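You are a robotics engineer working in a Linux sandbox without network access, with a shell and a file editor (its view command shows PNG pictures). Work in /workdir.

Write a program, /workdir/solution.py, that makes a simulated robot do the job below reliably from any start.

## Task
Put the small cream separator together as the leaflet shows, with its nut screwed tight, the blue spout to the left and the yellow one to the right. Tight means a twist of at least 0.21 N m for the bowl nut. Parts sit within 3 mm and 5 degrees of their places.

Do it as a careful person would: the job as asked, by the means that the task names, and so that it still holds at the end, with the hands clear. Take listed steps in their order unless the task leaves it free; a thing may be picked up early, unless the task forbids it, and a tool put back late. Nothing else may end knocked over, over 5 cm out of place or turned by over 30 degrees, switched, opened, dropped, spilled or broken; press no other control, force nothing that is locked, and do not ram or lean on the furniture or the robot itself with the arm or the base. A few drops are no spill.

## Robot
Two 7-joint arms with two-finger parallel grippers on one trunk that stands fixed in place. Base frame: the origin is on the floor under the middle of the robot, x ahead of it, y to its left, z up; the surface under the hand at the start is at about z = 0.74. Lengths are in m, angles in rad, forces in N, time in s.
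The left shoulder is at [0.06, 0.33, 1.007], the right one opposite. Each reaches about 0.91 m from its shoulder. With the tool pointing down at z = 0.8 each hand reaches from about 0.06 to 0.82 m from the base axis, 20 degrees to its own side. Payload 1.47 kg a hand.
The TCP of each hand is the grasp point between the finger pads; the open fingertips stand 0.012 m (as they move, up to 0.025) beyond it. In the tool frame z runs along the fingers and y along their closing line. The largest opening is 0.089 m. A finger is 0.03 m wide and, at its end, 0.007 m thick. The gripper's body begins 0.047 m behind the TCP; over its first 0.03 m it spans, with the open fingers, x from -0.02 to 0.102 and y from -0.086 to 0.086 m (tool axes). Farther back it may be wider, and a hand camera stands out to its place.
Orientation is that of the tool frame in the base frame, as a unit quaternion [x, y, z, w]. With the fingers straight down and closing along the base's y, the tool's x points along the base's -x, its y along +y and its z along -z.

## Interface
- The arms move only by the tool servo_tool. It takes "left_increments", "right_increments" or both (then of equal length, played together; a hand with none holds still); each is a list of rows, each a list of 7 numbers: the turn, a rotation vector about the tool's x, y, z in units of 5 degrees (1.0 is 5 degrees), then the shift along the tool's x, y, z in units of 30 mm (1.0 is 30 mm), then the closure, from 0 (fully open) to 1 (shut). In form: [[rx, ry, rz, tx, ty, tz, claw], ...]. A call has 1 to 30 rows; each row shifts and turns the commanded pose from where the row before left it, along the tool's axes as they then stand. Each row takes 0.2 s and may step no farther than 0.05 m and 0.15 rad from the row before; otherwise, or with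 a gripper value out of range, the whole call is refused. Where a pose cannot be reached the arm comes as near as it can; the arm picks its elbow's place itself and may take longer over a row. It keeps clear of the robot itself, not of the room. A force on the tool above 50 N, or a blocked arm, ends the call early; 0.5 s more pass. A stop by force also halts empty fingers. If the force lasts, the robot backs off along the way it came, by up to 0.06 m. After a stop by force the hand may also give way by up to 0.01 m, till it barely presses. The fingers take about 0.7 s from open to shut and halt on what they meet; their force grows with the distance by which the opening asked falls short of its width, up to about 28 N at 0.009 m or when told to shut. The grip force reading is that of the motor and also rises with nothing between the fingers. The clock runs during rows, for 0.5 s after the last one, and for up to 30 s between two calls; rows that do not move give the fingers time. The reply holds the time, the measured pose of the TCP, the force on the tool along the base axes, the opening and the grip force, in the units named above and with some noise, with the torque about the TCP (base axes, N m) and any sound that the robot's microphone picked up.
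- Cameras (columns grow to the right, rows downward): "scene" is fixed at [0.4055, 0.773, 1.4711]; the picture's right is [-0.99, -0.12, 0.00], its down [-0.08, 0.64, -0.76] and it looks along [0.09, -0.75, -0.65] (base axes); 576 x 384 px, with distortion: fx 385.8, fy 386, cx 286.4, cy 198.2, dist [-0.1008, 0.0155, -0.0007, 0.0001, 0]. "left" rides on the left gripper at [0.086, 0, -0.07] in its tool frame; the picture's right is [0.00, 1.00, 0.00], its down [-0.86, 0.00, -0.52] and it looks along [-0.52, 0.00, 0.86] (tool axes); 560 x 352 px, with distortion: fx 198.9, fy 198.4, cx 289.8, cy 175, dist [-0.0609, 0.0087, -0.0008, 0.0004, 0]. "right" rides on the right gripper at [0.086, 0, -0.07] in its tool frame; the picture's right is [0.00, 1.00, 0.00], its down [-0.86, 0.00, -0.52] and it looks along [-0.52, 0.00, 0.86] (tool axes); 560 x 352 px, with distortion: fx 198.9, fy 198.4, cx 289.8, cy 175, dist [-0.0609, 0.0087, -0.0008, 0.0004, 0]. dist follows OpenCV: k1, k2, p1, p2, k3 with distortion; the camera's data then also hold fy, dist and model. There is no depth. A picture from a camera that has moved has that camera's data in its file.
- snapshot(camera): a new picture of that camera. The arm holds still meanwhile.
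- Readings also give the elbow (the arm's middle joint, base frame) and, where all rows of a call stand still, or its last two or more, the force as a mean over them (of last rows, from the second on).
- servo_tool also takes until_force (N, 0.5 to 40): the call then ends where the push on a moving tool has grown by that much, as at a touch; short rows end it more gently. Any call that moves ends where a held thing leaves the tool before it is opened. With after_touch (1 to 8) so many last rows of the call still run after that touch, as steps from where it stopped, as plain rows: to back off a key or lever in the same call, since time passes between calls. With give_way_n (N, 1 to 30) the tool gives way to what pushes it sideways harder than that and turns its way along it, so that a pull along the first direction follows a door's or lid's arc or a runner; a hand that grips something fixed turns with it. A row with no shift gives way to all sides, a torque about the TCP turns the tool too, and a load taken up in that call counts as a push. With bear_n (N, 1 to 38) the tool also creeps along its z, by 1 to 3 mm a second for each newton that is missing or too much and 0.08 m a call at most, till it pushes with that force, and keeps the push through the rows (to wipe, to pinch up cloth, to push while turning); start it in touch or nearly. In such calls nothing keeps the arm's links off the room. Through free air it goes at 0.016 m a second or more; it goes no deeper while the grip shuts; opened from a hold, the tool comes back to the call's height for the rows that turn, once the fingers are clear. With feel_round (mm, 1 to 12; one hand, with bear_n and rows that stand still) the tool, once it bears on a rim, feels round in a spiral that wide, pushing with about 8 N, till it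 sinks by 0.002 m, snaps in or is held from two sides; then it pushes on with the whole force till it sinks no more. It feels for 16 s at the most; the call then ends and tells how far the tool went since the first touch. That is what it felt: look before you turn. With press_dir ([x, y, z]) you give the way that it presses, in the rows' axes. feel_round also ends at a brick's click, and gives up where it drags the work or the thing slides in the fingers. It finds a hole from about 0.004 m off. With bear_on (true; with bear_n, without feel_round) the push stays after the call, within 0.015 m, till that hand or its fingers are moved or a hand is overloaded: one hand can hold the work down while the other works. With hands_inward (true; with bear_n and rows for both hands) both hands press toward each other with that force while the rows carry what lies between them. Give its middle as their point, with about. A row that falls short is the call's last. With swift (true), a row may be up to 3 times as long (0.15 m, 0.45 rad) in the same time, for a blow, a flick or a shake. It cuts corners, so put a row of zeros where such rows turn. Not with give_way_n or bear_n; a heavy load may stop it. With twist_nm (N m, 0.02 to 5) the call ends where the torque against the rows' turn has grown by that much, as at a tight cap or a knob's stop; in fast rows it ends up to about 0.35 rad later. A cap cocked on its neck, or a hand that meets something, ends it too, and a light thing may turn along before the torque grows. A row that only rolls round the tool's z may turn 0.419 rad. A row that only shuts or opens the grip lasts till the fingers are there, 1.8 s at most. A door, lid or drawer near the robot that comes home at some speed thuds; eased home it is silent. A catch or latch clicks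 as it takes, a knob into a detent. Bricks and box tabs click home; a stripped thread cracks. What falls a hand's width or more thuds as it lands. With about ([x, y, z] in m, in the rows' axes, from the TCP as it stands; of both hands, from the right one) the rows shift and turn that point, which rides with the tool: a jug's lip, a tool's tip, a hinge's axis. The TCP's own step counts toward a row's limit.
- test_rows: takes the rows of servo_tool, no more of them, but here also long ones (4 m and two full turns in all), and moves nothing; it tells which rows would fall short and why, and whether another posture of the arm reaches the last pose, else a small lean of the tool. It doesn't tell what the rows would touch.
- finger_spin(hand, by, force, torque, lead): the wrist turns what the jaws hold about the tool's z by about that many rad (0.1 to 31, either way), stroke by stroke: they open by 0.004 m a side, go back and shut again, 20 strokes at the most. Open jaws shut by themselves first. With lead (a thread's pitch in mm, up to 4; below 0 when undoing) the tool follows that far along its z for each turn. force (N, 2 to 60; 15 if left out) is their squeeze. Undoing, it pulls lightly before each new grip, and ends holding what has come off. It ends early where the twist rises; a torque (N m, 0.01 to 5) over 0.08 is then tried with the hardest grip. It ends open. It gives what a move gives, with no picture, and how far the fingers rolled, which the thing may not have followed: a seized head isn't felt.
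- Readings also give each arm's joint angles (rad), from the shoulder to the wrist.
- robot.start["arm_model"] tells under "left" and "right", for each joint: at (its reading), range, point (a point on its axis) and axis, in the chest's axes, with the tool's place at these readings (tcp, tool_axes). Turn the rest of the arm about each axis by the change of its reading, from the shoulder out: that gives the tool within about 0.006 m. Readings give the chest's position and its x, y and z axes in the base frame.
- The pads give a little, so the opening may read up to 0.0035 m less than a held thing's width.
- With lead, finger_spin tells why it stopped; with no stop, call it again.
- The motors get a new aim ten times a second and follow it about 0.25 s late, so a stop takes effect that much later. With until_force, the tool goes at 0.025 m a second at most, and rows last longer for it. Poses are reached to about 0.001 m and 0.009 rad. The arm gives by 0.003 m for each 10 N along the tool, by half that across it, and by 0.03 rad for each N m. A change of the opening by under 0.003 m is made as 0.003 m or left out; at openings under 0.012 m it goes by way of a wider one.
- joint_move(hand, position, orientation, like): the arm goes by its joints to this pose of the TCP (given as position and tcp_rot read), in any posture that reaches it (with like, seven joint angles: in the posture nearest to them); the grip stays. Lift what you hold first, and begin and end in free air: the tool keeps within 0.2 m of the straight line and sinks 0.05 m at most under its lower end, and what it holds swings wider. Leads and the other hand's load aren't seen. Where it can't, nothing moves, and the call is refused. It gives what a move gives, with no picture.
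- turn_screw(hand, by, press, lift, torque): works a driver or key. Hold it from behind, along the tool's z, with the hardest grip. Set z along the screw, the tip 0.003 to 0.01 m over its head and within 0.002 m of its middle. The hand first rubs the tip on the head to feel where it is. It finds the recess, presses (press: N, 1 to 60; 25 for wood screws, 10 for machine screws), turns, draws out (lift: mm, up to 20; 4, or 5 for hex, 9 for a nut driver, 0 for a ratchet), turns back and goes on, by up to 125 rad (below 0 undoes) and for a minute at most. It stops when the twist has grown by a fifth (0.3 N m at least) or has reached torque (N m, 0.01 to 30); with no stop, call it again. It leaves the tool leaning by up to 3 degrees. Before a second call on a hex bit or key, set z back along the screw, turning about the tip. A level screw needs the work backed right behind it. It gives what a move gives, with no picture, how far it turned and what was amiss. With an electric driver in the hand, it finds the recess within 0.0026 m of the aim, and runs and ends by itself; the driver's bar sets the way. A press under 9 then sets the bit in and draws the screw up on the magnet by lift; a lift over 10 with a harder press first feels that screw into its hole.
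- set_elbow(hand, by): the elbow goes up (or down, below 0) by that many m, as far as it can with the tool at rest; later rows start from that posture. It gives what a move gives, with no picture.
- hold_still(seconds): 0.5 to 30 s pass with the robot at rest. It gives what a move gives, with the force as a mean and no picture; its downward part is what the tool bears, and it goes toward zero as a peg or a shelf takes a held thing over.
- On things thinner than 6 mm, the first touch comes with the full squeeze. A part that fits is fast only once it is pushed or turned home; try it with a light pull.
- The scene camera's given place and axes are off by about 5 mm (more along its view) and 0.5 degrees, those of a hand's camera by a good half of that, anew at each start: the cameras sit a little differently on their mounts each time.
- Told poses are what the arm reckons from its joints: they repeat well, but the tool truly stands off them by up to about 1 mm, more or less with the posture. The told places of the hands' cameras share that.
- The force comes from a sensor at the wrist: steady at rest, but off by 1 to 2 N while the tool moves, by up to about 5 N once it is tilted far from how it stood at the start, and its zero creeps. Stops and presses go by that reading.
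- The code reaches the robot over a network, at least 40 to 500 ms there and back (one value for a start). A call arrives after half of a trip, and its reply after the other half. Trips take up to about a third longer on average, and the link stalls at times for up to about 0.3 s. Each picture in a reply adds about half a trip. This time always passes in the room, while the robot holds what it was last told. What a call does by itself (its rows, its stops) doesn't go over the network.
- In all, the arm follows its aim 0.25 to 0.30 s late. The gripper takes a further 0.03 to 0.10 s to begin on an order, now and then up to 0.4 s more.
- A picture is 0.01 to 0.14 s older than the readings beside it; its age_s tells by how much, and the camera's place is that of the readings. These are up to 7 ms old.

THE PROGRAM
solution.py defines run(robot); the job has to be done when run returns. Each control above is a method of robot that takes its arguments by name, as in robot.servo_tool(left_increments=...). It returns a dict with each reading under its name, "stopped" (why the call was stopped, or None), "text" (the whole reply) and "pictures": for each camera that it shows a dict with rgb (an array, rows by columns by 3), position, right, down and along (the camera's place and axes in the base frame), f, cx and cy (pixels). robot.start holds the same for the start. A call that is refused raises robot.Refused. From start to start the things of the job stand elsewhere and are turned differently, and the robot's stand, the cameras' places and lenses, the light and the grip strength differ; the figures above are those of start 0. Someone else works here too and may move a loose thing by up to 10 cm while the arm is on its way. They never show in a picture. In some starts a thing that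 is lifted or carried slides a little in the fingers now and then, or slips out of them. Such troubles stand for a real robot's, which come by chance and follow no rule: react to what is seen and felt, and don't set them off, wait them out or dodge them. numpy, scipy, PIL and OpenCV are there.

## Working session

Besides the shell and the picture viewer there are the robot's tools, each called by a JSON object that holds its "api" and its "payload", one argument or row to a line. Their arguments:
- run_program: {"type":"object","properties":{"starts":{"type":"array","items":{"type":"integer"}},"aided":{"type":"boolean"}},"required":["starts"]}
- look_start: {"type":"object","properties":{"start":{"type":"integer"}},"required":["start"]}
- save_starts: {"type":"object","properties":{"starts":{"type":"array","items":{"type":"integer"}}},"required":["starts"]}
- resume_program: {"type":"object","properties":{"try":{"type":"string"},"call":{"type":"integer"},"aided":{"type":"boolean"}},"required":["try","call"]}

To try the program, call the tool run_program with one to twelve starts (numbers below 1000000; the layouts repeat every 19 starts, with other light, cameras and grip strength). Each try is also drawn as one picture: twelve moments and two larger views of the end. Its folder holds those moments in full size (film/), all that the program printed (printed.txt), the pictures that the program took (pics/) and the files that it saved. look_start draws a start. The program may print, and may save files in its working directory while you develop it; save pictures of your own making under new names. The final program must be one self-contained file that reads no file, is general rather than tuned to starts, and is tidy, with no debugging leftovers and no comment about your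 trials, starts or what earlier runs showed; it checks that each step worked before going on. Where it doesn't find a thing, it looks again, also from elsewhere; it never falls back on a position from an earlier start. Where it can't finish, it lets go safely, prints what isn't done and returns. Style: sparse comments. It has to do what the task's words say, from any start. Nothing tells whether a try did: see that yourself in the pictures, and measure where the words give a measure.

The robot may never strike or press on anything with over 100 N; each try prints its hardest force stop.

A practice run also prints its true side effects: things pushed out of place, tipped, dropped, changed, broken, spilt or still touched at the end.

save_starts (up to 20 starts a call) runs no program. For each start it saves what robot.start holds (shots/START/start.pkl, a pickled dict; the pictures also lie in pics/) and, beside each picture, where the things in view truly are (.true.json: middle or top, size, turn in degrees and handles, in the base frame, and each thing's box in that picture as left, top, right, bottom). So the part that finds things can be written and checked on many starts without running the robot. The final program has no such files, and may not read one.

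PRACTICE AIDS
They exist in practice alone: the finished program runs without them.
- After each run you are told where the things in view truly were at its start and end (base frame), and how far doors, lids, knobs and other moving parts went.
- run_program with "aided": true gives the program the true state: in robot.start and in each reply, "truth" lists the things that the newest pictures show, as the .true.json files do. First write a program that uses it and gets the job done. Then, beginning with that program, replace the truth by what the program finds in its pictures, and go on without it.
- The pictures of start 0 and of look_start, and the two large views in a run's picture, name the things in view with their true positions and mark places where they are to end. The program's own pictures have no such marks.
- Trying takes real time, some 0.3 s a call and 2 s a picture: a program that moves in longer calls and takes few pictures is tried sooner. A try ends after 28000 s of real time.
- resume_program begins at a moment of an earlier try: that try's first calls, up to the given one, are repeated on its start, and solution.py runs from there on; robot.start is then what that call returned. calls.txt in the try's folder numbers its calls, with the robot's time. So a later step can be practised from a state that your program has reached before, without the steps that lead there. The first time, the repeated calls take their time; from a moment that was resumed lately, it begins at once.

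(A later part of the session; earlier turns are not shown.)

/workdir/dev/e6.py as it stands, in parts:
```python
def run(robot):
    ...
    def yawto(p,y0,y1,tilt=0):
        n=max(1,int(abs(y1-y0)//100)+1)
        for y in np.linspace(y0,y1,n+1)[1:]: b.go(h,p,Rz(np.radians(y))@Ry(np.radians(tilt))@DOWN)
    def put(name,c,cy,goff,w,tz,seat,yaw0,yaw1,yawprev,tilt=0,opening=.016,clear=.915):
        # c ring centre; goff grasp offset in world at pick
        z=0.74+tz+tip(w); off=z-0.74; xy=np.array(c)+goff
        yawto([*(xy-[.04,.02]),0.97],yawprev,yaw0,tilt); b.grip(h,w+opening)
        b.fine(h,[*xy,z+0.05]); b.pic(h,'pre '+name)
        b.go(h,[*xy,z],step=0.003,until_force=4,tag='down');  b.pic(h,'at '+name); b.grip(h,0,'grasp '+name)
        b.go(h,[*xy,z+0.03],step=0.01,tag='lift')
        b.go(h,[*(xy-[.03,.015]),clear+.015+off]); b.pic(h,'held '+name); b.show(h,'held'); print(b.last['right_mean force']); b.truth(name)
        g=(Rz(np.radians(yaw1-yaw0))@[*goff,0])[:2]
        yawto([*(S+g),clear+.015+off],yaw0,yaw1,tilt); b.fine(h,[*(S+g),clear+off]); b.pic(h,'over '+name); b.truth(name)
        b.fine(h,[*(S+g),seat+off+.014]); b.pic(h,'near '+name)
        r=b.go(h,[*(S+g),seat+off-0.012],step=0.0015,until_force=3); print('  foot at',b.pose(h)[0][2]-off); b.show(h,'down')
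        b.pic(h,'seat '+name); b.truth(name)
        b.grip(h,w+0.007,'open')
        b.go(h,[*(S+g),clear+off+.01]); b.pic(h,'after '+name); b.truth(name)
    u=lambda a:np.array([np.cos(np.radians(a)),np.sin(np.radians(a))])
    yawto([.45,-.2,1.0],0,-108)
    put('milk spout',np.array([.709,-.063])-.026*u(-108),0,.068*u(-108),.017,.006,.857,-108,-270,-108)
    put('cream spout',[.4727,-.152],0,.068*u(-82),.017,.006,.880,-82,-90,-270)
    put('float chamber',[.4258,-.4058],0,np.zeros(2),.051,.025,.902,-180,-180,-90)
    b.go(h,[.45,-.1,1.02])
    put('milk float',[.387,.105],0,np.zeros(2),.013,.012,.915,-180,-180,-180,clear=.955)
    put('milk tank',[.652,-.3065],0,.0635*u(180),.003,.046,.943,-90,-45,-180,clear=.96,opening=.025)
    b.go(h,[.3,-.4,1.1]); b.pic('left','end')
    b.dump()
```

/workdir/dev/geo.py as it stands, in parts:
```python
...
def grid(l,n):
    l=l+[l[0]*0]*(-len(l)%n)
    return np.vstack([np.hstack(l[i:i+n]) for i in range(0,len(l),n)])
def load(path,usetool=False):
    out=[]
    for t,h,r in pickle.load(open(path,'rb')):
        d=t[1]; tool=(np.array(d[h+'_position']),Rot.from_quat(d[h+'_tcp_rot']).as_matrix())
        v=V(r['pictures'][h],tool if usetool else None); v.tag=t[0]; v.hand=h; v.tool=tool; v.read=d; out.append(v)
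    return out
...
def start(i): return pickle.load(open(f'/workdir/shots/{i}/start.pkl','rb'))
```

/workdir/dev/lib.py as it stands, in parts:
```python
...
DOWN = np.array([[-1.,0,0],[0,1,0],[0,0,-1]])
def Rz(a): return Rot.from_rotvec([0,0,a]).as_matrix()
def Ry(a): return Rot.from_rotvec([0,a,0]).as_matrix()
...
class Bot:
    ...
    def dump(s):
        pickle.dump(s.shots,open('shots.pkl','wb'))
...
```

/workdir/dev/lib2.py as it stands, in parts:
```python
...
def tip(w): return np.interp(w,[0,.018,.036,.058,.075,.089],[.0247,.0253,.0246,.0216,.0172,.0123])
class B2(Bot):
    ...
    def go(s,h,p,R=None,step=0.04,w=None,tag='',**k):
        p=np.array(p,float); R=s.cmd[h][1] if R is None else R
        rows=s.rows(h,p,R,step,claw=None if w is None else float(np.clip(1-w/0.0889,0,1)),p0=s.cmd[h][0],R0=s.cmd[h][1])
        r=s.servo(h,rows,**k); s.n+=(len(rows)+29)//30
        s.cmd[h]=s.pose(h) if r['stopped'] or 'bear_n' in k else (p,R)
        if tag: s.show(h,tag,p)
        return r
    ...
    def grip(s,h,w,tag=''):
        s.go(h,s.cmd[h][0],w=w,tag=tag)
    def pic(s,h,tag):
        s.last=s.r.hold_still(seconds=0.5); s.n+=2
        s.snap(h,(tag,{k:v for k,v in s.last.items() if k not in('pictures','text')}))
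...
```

View /workdir/v/a.png

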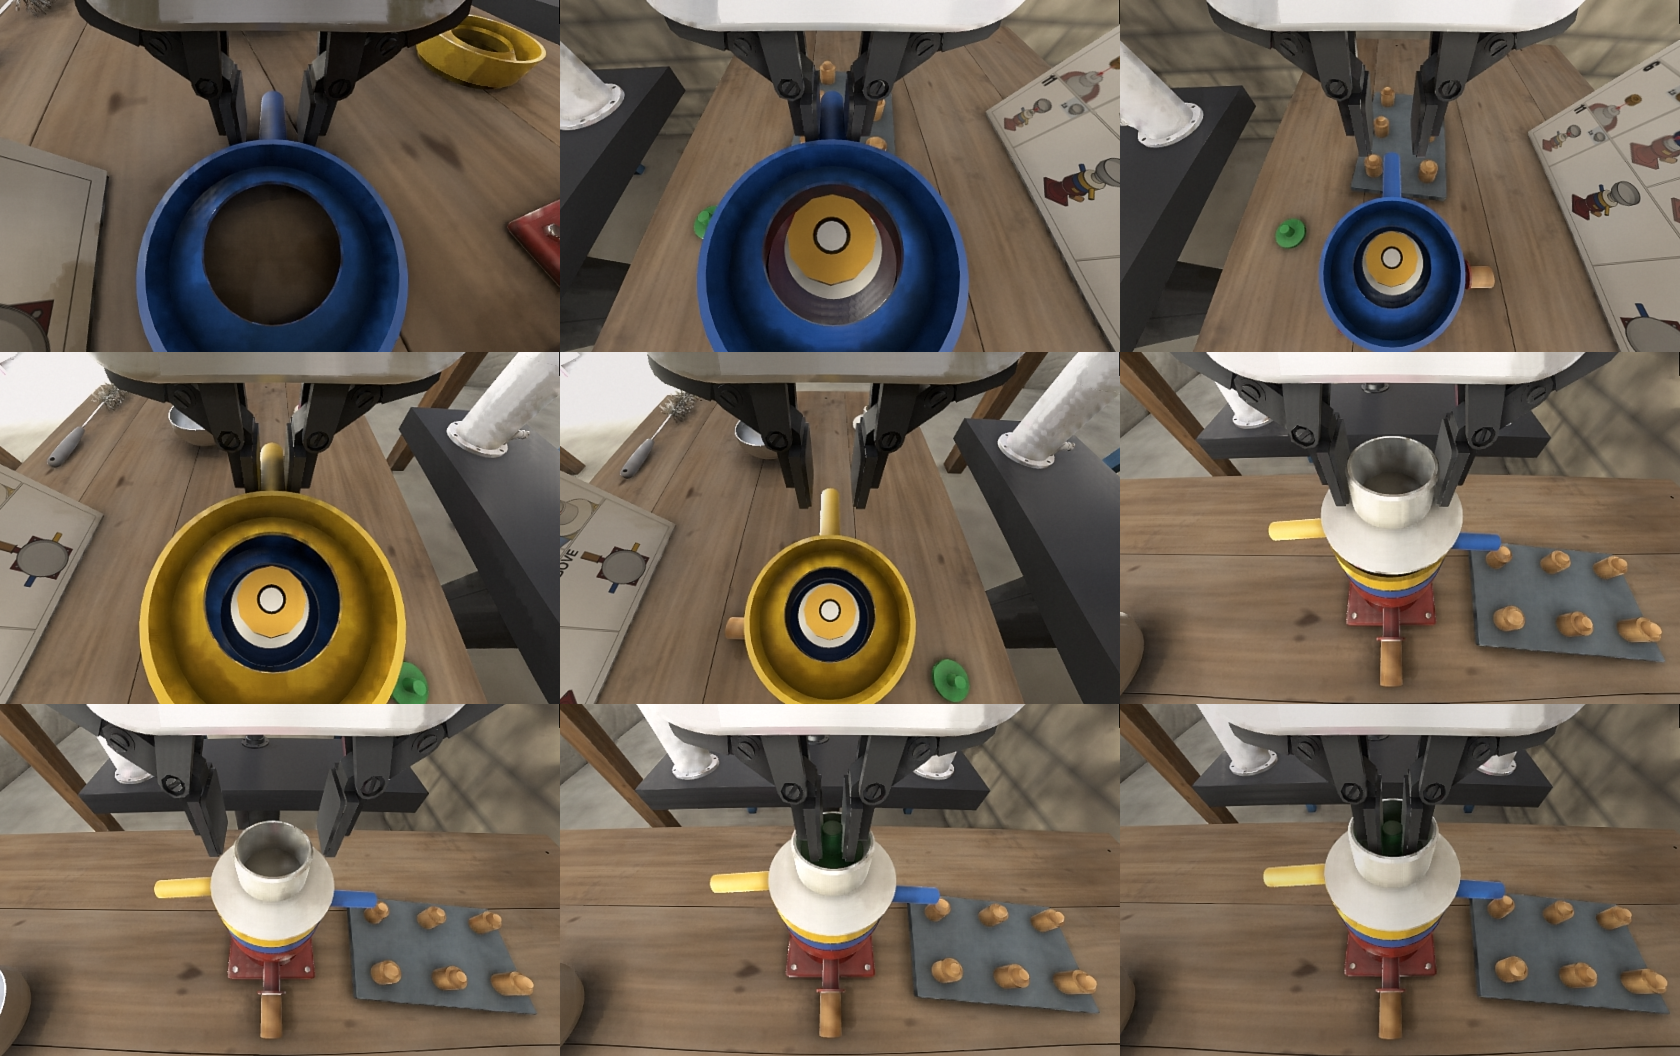

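```bash
cd /workdir; awk '$2>754 && $2<762' runs/010_start0/calls.txt; python3 - <<'EOF'
s=open('dev/e6.py').read()
a=s.index("    yawto([.45,-.2,1.0],0,-108)"); e=s.index("    b.go(h,[.45,-.1,1.02])")
s=s[:a]+s[e:]
s=s.replace(".013,.012,.915",".013,.018,.917").replace("b.grip(h,w+0.007,'open')","b.grip(h,w+(0.0035 if w>.01 else .012),'open')").replace("-90,-45,-180,clear=.96,opening=.025","-90,-90,-180,clear=.96,opening=.025,tilt=15")
s=s.replace("b.pic('left','end')","b.pic('left','end'); b.pic(h,'end')").replace(".0635*u(180),.003,.046,.943,-90,-90",".0635*u(-90),.003,.048,.943,-180,-180")
s=s.replace("xy=np.array(c)+goff","xy=np.array(c)+goff; lean=(Rz(np.radians(yaw0))@Ry(np.radians(tilt))@DOWN)[:2,2]*(tip(w)-.008); xy=xy-lean; goff=goff-lean")
open('dev/e7.py','w').write(s)
EOF
cat dev/lib.py dev/lib2.py dev/e7.py > solution.py
```

```text
414 755.3 s servo_tool
415 756.5 s servo_tool
416 757.8 s hold_still
417 758.1 s snapshot
418 761.0 s servo_tool
```

{"api": "resume_program", "payload": {
  "try": "runs/010_start0",
  "call": 416,
  "aided": true
}}

```text
start 0: the program ran to its end; ended at 866 s after 80 calls; force stops 0; side effects: none; picture: runs/011_start0/film.png
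truly, at the start (base frame, m): disc carrier middle [0.384, -0.011, 0.763], turned -21.0 degrees; cone disc middle [0.522, 0.377, 0.776], turned -97.0 degrees; cone disc middle [0.512, 0.292, 0.776], turned -97.0 degrees; cone disc middle [0.502, 0.208, 0.776], turned -97.0 degrees; cone disc middle [0.606, 0.367, 0.776], turned -97.0 degrees; cone disc middle [0.596, 0.282, 0.776], turned -97.0 degrees; necked disc middle [0.587, 0.198, 0.783], turned -97.0 degrees; bowl hood middle [0.36, 0.295, 0.771], turned -88.0 degrees; milk spout middle [0.709, -0.063, 0.754], turned -108.0 degrees; cream spout middle [0.476, -0.178, 0.754], turned -82.0 degrees; float chamber middle [0.425, -0.406, 0.763], turned -71.0 degrees; milk float middle [0.387, 0.105, 0.753], turned -28.0 degrees; milk tank middle [0.652, -0.307, 0.772], turned -116.0 degrees; bowl nut middle [0.434, 0.273, 0.746], turned 84.0 degrees; drying board middle [0.554, 0.287, 0.764], turned -97.0 degrees; small separator crank middle [0.615, 0.05, 0.771], turned to 0.0 degrees (shut 0.0, open 360.0)
truly, at the end (base frame, m): milk spout middle [0.53, 0.076, 0.87], turned 90.0 degrees; cream spout middle [0.53, 0.023, 0.892], turned -90.0 degrees; float chamber middle [0.53, 0.05, 0.923], turned -71.0 degrees; milk tank middle [0.53, 0.05, 0.968], turned -115.0 degrees; drying board middle [0.554, 0.287, 0.764], turned -97.0 degrees
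truly, parts that move: small separator crank turns from 0 (shut) to 360 (open) degrees: 0 at the start, 0 to 0 on the way, 0 at the end
7 down [0.3871 0.1051 0.7841] [0.1 0.1 1. ] F [-0.3, -0.1, -0.1] T [0.02, -0.06, 0.0] w 0.0289 0.0 t 771.5 []
10 grasp milk float [0.387  0.1051 0.7843] [0.  0.1 1.2] F [-0.3, -0.2, 0.1] T [0.02, -0.06, 0.0] w 0.0129 27.9 t 774.8 []
11 lift [0.3871 0.1051 0.8143] [0.1 0.1 1.2] F [-0.2, 0.0, -0.4] T [0.01, -0.03, 0.01] w 0.0129 27.8 t 776.4 []
14 held [0.3572 0.0905 1.0142]  F [-0.3, -0.3, -0.3] T [0.05, -0.05, 0.0] w 0.0129 28.1 t 779.8 []
[-0.35, -0.21, -0.27]
   truth milk float [0.357, 0.09, 0.983] tilt 0 yaw -28.0 [0.97, 0.996]
   truth milk float [0.53, 0.05, 0.966] tilt 0 yaw -28.0 [0.953, 0.979]
  foot at 0.9191666666666667
34 down [0.5298 0.05   0.9623]  F [-0.2, -0.1, 0.3] T [0.01, -0.07, 0.0] w 0.0129 27.7 t 803.7 ['TOUCH']
   truth milk float [0.53, 0.05, 0.931] tilt 0 yaw -28.0 [0.918, 0.944]
37 open [0.5299 0.05   0.9623] [0.1 0.  0. ] F [-0.2, 0.0, 0.1] T [0.01, -0.02, -0.01] w 0.0167 0.0 t 806.8 []
   truth milk float [0.53, 0.049, 0.931] tilt 0 yaw -28.0 [0.918, 0.944]
52 down [ 0.6476 -0.3699  0.8129] [-0.1  0.1  0.1] F [-0.3, 0.0, -0.1] T [0.02, -0.04, 0.0] w 0.0277 0.0 t 828.5 []
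55 grasp milk tank [ 0.6476 -0.3702  0.8131] [-0.1 -0.2  0.3] F [-0.2, -0.6, 0.3] T [-0.03, -0.05, 0.0] w 0.0065 27.9 t 831.6 []
56 lift [ 0.6465 -0.37    0.8424] [-1.2  0.  -0.4] F [-0.6, -0.3, -1.7] T [-0.05, -0.08, -0.01] w 0.0065 28.1 t 833.3 []
59 held [ 0.6161 -0.3857  1.0471]  F [-0.3, -0.1, -1.6] T [-0.06, -0.04, -0.02] w 0.0065 28.0 t 836.9 []
[-0.3, -0.11, -1.56]
   truth milk tank [0.62, -0.323, 1.007] tilt 1 yaw -115.0 [0.974, 1.04]
   truth milk tank [0.53, 0.049, 0.992] tilt 1 yaw -115.0 [0.959, 1.025]
  foot at 0.9357999999999999
69 down [ 0.5257 -0.0131  1.0086]  F [-0.5, -0.6, 0.1] T [-0.03, -0.02, 0.0] w 0.0068 28.1 t 852.6 ['TOUCH']
   truth milk tank [0.53, 0.05, 0.969] tilt 1 yaw -115.0 [0.935, 1.002]
72 open [ 0.5258 -0.013   1.0085] [ 0.1  0.1 -0.1] F [-0.3, 0.0, -0.1] T [0.0, -0.05, -0.01] w 0.0148 0.1 t 855.7 []
   truth milk tank [0.53, 0.05, 0.968] tilt 0 yaw -115.0 [0.936, 1.0]
```

```bash
cd /workdir; cd dev; python3 -c "
from geo import *
import glob
vs=load(sorted(glob.glob('../runs/*/shots.pkl'))[-1])
print([(i,v.tag) for i,v in enumerate(vs)])
l=[cv2.rotate(vs[i].rgb[...,::-1],cv2.ROTATE_180) for i in (6,8,9,11,13,15)]
cv2.imwrite('../v/a.png',grid(l,3))"
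```

```text
[(0, 'pre milk float'), (1, 'at milk float'), (2, 'held milk float'), (3, 'over milk float'), (4, 'near milk float'), (5, 'seat milk float'), (6, 'after milk float'), (7, 'pre milk tank'), (8, 'at milk tank'), (9, 'held milk tank'), (10, 'over milk tank'), (11, 'near milk tank'), (12, 'seat milk tank'), (13, 'after milk tank'), (14, 'end'), (15, 'end')]
```

View /workdir/v/a.png

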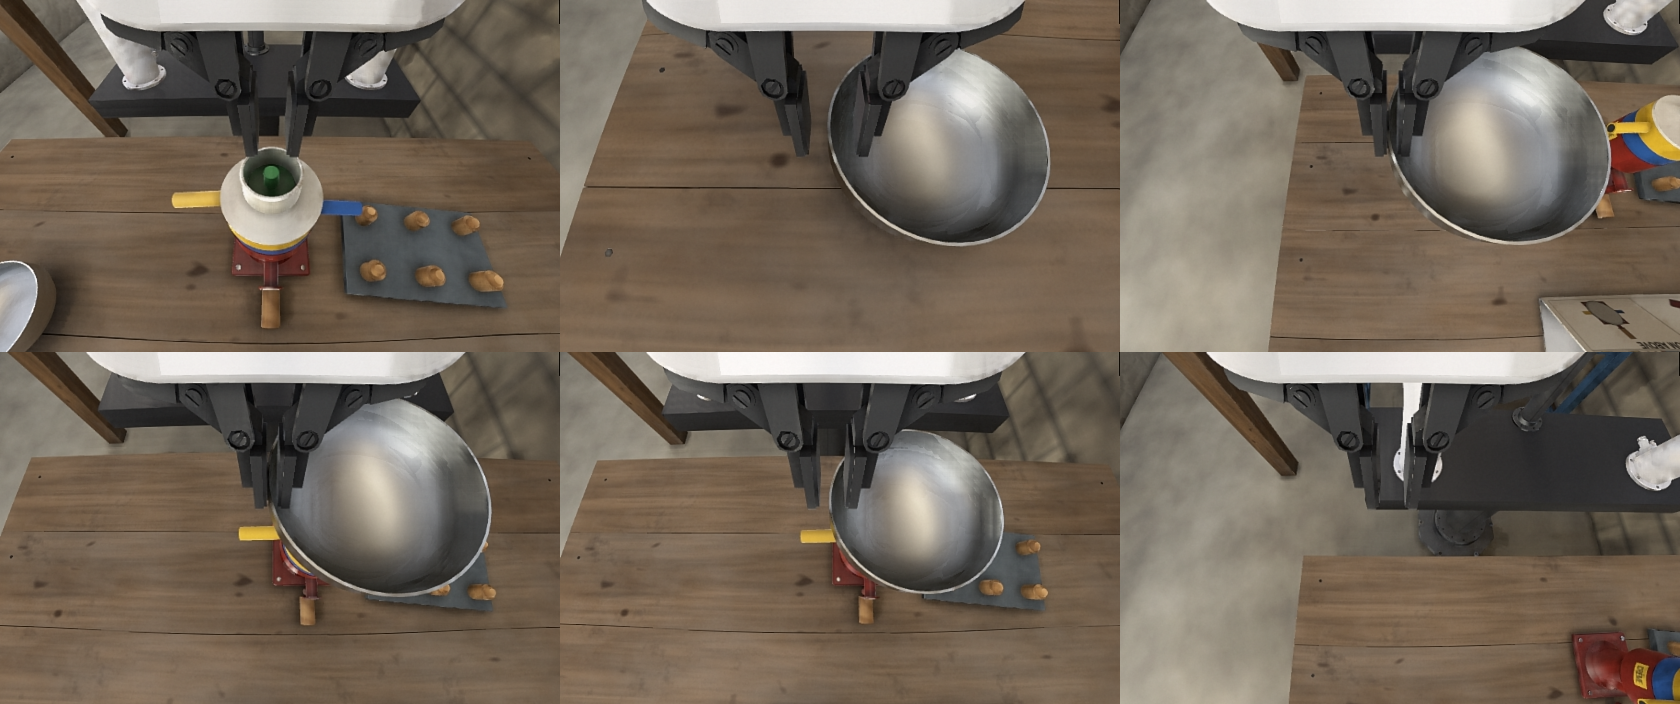

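```bash
cd /workdir; cat > dev/e8.py <<'EOF'
def run(robot):
    b=B2(robot)
    def rough():
        xs=np.arange(.3,.85,.004);ys=np.arange(-.25,.3,.004);X,Y=np.meshgrid(xs,ys,indexing='ij');sc=0
        for h in('left','right'):
            p=robot.start['pictures'][h];im=p['rgb'].astype(np.float32);red=((im[...,0]>1.9*im[...,1])&(im[...,1]<1.4*im[...,2])&(im[...,0]>25)).astype(np.float32)
            R=np.array([p['right'],p['down'],p['along']])
            for z,r in((.745,.06),(.85,.045)):
                for a in np.arange(0,6.28,.4):
                    for rr,sg in((r,1),(r+.03,-1)):
                        c=(np.stack([X+rr*np.cos(a),Y+rr*np.sin(a),z+0*X],-1)-p['position'])@R.T
                        x=c[...,:2]/c[...,2:];r2=(x**2).sum(-1,keepdims=True);x=x*(1-.0609*r2+.0087*r2*r2)
                        sc=sc+sg*cv2.remap(red,(x[...,0]*199+p['cx']).astype(np.float32),(x[...,1]*199+p['cy']).astype(np.float32),1)
        k=np.unravel_index(sc.argmax(),sc.shape); return np.array([X[k],Y[k]])
    S=rough(); print(S)
    for h,sg in(('left',1),('right',-1)):
        p=np.array([.36,sg*.38,1.05]); b.go(h,p,DOWN)
        for y in(90,180): b.go(h,p,Rz(np.radians(sg*y))@DOWN)
    for h,sg,dys in(('left',1,(.36,.10)),('right',-1,(-.38,-.12))):
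        for dy in dys:
            b.go(h,[S[0]-.02,S[1]+dy,1.0],Rz(np.pi)@Ry(np.radians(28))@DOWN,tag='view'); b.pic(h,'survey')
        b.go(h,[.33,sg*.42,1.06],Rz(np.pi)@DOWN)
    b.dump(); pickle.dump({k:v for k,v in robot.start.items()},open('start.pkl','wb'))
EOF
cat dev/lib.py dev/lib2.py dev/e8.py > solution.py
```

```text
(no output)
```

{"api": "run_program", "payload": {
  "starts": [0],
  "aided": true
}}

```text
start 0: the program ran to its end; ended at 40 s after 20 calls; force stops 0; side effects: none; picture: runs/012_start0/film.png
truly, at the start (base frame, m): disc carrier middle [0.384, -0.011, 0.763], turned -21.0 degrees; cone disc middle [0.522, 0.377, 0.776], turned -97.0 degrees; cone disc middle [0.512, 0.292, 0.776], turned -97.0 degrees; cone disc middle [0.502, 0.208, 0.776], turned -97.0 degrees; cone disc middle [0.606, 0.367, 0.776], turned -97.0 degrees; cone disc middle [0.596, 0.282, 0.776], turned -97.0 degrees; necked disc middle [0.587, 0.198, 0.783], turned -97.0 degrees; bowl hood middle [0.36, 0.295, 0.771], turned -88.0 degrees; milk spout middle [0.709, -0.063, 0.754], turned -108.0 degrees; cream spout middle [0.476, -0.178, 0.754], turned -82.0 degrees; float chamber middle [0.425, -0.406, 0.763], turned -71.0 degrees; milk float middle [0.387, 0.105, 0.753], turned -28.0 degrees; milk tank middle [0.652, -0.307, 0.772], turned -116.0 degrees; bowl nut middle [0.434, 0.273, 0.746], turned 84.0 degrees; drying board middle [0.554, 0.287, 0.764], turned -97.0 degrees; small separator crank middle [0.615, 0.05, 0.771], turned to 0.0 degrees (shut 0.0, open 360.0)
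truly, at the end (base frame, m): disc carrier middle [0.384, -0.011, 0.763], turned -21.0 degrees; cone disc middle [0.522, 0.377, 0.776], turned -97.0 degrees; cone disc middle [0.512, 0.292, 0.776], turned -97.0 degrees; cone disc middle [0.502, 0.208, 0.776], turned -97.0 degrees; cone disc middle [0.606, 0.367, 0.776], turned -97.0 degrees; cone disc middle [0.596, 0.282, 0.776], turned -97.0 degrees; necked disc middle [0.587, 0.198, 0.783], turned -97.0 degrees; bowl hood middle [0.36, 0.295, 0.771], turned -88.0 degrees; milk spout middle [0.709, -0.063, 0.754], turned -108.0 degrees; cream spout middle [0.476, -0.178, 0.754], turned -82.0 degrees; float chamber middle [0.425, -0.406, 0.763], turned -71.0 degrees; milk float middle [0.387, 0.105, 0.753], turned -28.0 degrees; milk tank middle [0.652, -0.307, 0.772], turned -116.0 degrees; bowl nut middle [0.434, 0.273, 0.746], turned 84.0 degrees; drying board middle [0.554, 0.287, 0.764], turned -97.0 degrees
truly, parts that move: small separator crank turns from 0 (shut) to 360 (open) degrees: 0 at the start, 0 to 0 on the way, 0 at the end
[0.532 0.05 ]
7 view [0.512  0.4104 1.    ] [-0.   0.4  0. ] F [0.4, 0.0, -0.3] T [0.0, 0.04, 0.0] w 0.0889 0.1 t 20.3 []
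10 view [0.5114 0.1503 0.9998] [-0.6  0.3 -0.2] F [0.1, 0.1, 0.3] T [-0.01, 0.04, -0.01] w 0.0889 0.0 t 24.4 []
14 view [ 0.512  -0.3288  1.    ] [-0.   1.2  0. ] F [-0.2, 0.4, 0.4] T [-0.04, -0.01, -0.05] w 0.0889 0.0 t 30.7 []
17 view [ 0.5114 -0.0695  1.0002] [-0.6  0.5  0.2] F [-0.1, -0.1, -0.2] T [0.02, -0.02, -0.02] w 0.0889 0.0 t 34.7 []
```

```bash
cd /workdir; cd dev; python3 -c "
from geo import *
import glob
vs=load(sorted(glob.glob('../runs/*/shots.pkl'))[-1])
l=[v.rgb[...,::-1] for v in vs]
cv2.imwrite('../v/a.png',grid(l,2))"
```

```text
(no output)
```

View /workdir/v/a.png

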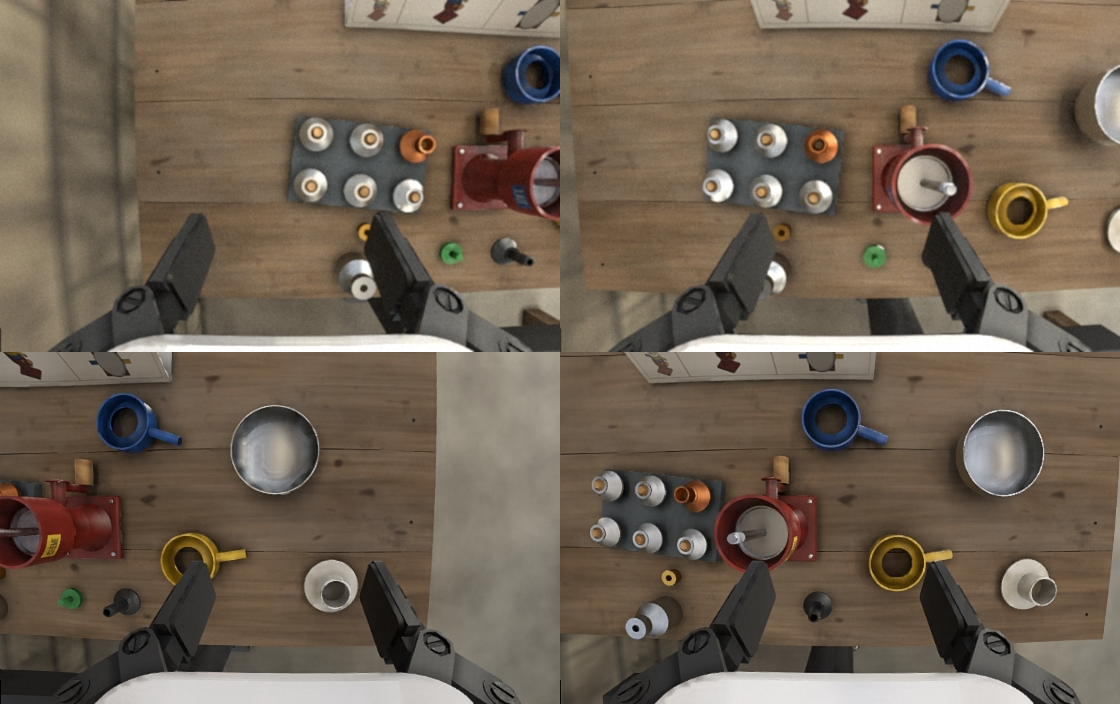

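```bash
cd /workdir; ls; ls dev runs; cat dev/lib.py dev/lib2.py dev/e8.py
```

```text
dev
pics
runs
shots
solution.py
start0
v
dev:
e1.py
e2.py
e3.py
e4.py
e5.py
e6.py
e7.py
e8.py
geo.py
lib.py
lib2.py
m1.py
m2.py
m3.py
m4.py
mount_left.npy
mount_right.npy
xy_left.pkl
xy_right.pkl

runs:
002_start2
003_start0
004_start0
006_start0
007_start0
008_start0
009_start0
010_start0
011_start0
012_start0
import numpy as np, cv2, pickle
from scipy.spatial.transform import Rotation as Rot
DOWN = np.array([[-1.,0,0],[0,1,0],[0,0,-1]])
def Rz(a): return Rot.from_rotvec([0,0,a]).as_matrix()
def Ry(a): return Rot.from_rotvec([0,a,0]).as_matrix()
def Rx(a): return Rot.from_rotvec([a,0,0]).as_matrix()
class Bot:
    def __init__(s, robot):
        s.r=robot; s.last=robot.start; s.claw={h:1-min(1,s.last[h+'_grip_width']/0.0889) for h in('left','right')}; s.shots=[]
    def pose(s,h):
        return np.array(s.last[h+'_position']), Rot.from_quat(s.last[h+'_tcp_rot']).as_matrix()
    def rows(s,h,p,R,step=0.04,rstep=0.13,claw=None,p0=None,R0=None):
        if p0 is None: p0,R0=s.pose(h)
        if R is None: R=R0
        if claw is not None: s.claw[h]=claw
        rv=Rot.from_matrix(R0.T@R).as_rotvec()
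        n=max(1,int(np.ceil(max(np.linalg.norm(p-p0)/step,np.linalg.norm(rv)/rstep))))
        out=[];Rc=R0
        for i in range(n):
            out.append([*(rv/n/np.radians(5)),*(Rc.T@(p-p0)/n/0.03),s.claw[h]])
            Rc=Rc@Rot.from_rotvec(rv/n).as_matrix()
        return [[float(x) for x in r] for r in out]
    def servo(s,h,rows,**k):
        for i in range(0,len(rows),30):
            s.last=s.r.servo_tool(**{h+'_increments':rows[i:i+30]},**k)
        return s.last
    def move(s,h,p,R=None,step=0.04,claw=None,**k):
        p=np.array(p,float)
        r=s.servo(h,s.rows(h,p,R,step,claw=claw),**k)
        q,Q=s.pose(h)
        print('move',h,np.round(p,4),'err mm',np.round((q-p)*1e3,1),'rot',None if R is None else round(np.degrees(Rot.from_matrix(Q.T@R).magnitude()),2),r['stopped'],'F',r[h+'_force'],'w',r[h+'_grip_width'],'t',r['clock'],list(r.get('pictures',{})))
        return r
    def snap(s,c,tag=''):
        r=s.r.snapshot(camera=c); s.shots.append((tag,c,r)); return r['pictures'][c]
    def dump(s):
        pickle.dump(s.shots,open('shots.pkl','wb'))
def cam_pose(campos, target, yaw=0):
    d=np.array(target,float)-campos; 
    az=np.arctan2(d[1],d[0]) if yaw is None else yaw
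    hz=d[0]*np.cos(az)+d[1]*np.sin(az)
    pitch=np.arctan2(hz,-d[2])-np.radians(31.2)
    R=Rz(az)@Ry(-pitch)@DOWN
    return np.array(campos)-R@np.array([0.086,0,-0.07]),R
np.set_printoptions(precision=4,suppress=True,linewidth=200)
def tip(w): return np.interp(w,[0,.018,.036,.058,.075,.089],[.0247,.0253,.0246,.0216,.0172,.0123])
class B2(Bot):
    def __init__(s,r):
        super().__init__(r); s.cmd={h:s.pose(h) for h in('left','right')}; s.n=0
    def go(s,h,p,R=None,step=0.04,w=None,tag='',**k):
        p=np.array(p,float); R=s.cmd[h][1] if R is None else R
        rows=s.rows(h,p,R,step,claw=None if w is None else float(np.clip(1-w/0.0889,0,1)),p0=s.cmd[h][0],R0=s.cmd[h][1])
        r=s.servo(h,rows,**k); s.n+=(len(rows)+29)//30
        s.cmd[h]=s.pose(h) if r['stopped'] or 'bear_n' in k else (p,R)
        if tag: s.show(h,tag,p)
        return r
    def show(s,h,tag,p=None):
        r=s.last;q,Q=s.pose(h)
        ex=[l for l in r['text'].split('\n') if not l.startswith(('left_','right_','chest','clock','left joints','right joints'))]
        print(s.n,tag,q,'' if p is None else np.round((q-p)*1e3,1),'F',r[h+'_force'],'T',r[h+'_ft_torque'],'w',r[h+'_grip_width'],r[h+'_gripper_force'],'t',r['clock'],[e[:330] if 'changed by as' not in e else 'TOUCH' for e in ex])
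    def fine(s,h,p,R=None):
        p=np.array(p,float); s.go(h,p,R)
        for i in range(3):
            e=p-s.pose(h)[0]
            if np.linalg.norm(e[:2])<0.0004: break
            c=s.cmd[h][0]+e; s.go(h,c+[0,0,.003]); s.go(h,c); s.cmd[h]=(p,s.cmd[h][1])
    def grip(s,h,w,tag=''):
        s.go(h,s.cmd[h][0],w=w,tag=tag)
    def pic(s,h,tag):
        s.last=s.r.hold_still(seconds=0.5); s.n+=2
        s.snap(h,(tag,{k:v for k,v in s.last.items() if k not in('pictures','text')}))
    def truth(s,name):
        for t in s.shots[-1][2].get('truth',[]):
            if t['name']==name and t['centre'][2]>0.80: print('   truth',t['name'],t['centre'],'tilt',t['tilt'],'yaw',t['yaw'],t['foot_top_z'])
def run(robot):
    b=B2(robot)
    def rough():
        xs=np.arange(.3,.85,.004);ys=np.arange(-.25,.3,.004);X,Y=np.meshgrid(xs,ys,indexing='ij');sc=0
        for h in('left','right'):
            p=robot.start['pictures'][h];im=p['rgb'].astype(np.float32);red=((im[...,0]>1.9*im[...,1])&(im[...,1]<1.4*im[...,2])&(im[...,0]>25)).astype(np.float32)
            R=np.array([p['right'],p['down'],p['along']])
            for z,r in((.745,.06),(.85,.045)):
                for a in np.arange(0,6.28,.4):
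                    for rr,sg in((r,1),(r+.03,-1)):
                        c=(np.stack([X+rr*np.cos(a),Y+rr*np.sin(a),z+0*X],-1)-p['position'])@R.T
                        x=c[...,:2]/c[...,2:];r2=(x**2).sum(-1,keepdims=True);x=x*(1-.0609*r2+.0087*r2*r2)
                        sc=sc+sg*cv2.remap(red,(x[...,0]*199+p['cx']).astype(np.float32),(x[...,1]*199+p['cy']).astype(np.float32),1)
        k=np.unravel_index(sc.argmax(),sc.shape); return np.array([X[k],Y[k]])
    S=rough(); print(S)
    for h,sg in(('left',1),('right',-1)):
        p=np.array([.36,sg*.38,1.05]); b.go(h,p,DOWN)
        for y in(90,180): b.go(h,p,Rz(np.radians(sg*y))@DOWN)
    for h,sg,dys in(('left',1,(.36,.10)),('right',-1,(-.38,-.12))):
        for dy in dys:
            b.go(h,[S[0]-.02,S[1]+dy,1.0],Rz(np.pi)@Ry(np.radians(28))@DOWN,tag='view'); b.pic(h,'survey')
        b.go(h,[.33,sg*.42,1.06],Rz(np.pi)@DOWN)
    b.dump(); pickle.dump({k:v for k,v in robot.start.items()},open('start.pkl','wb'))
```

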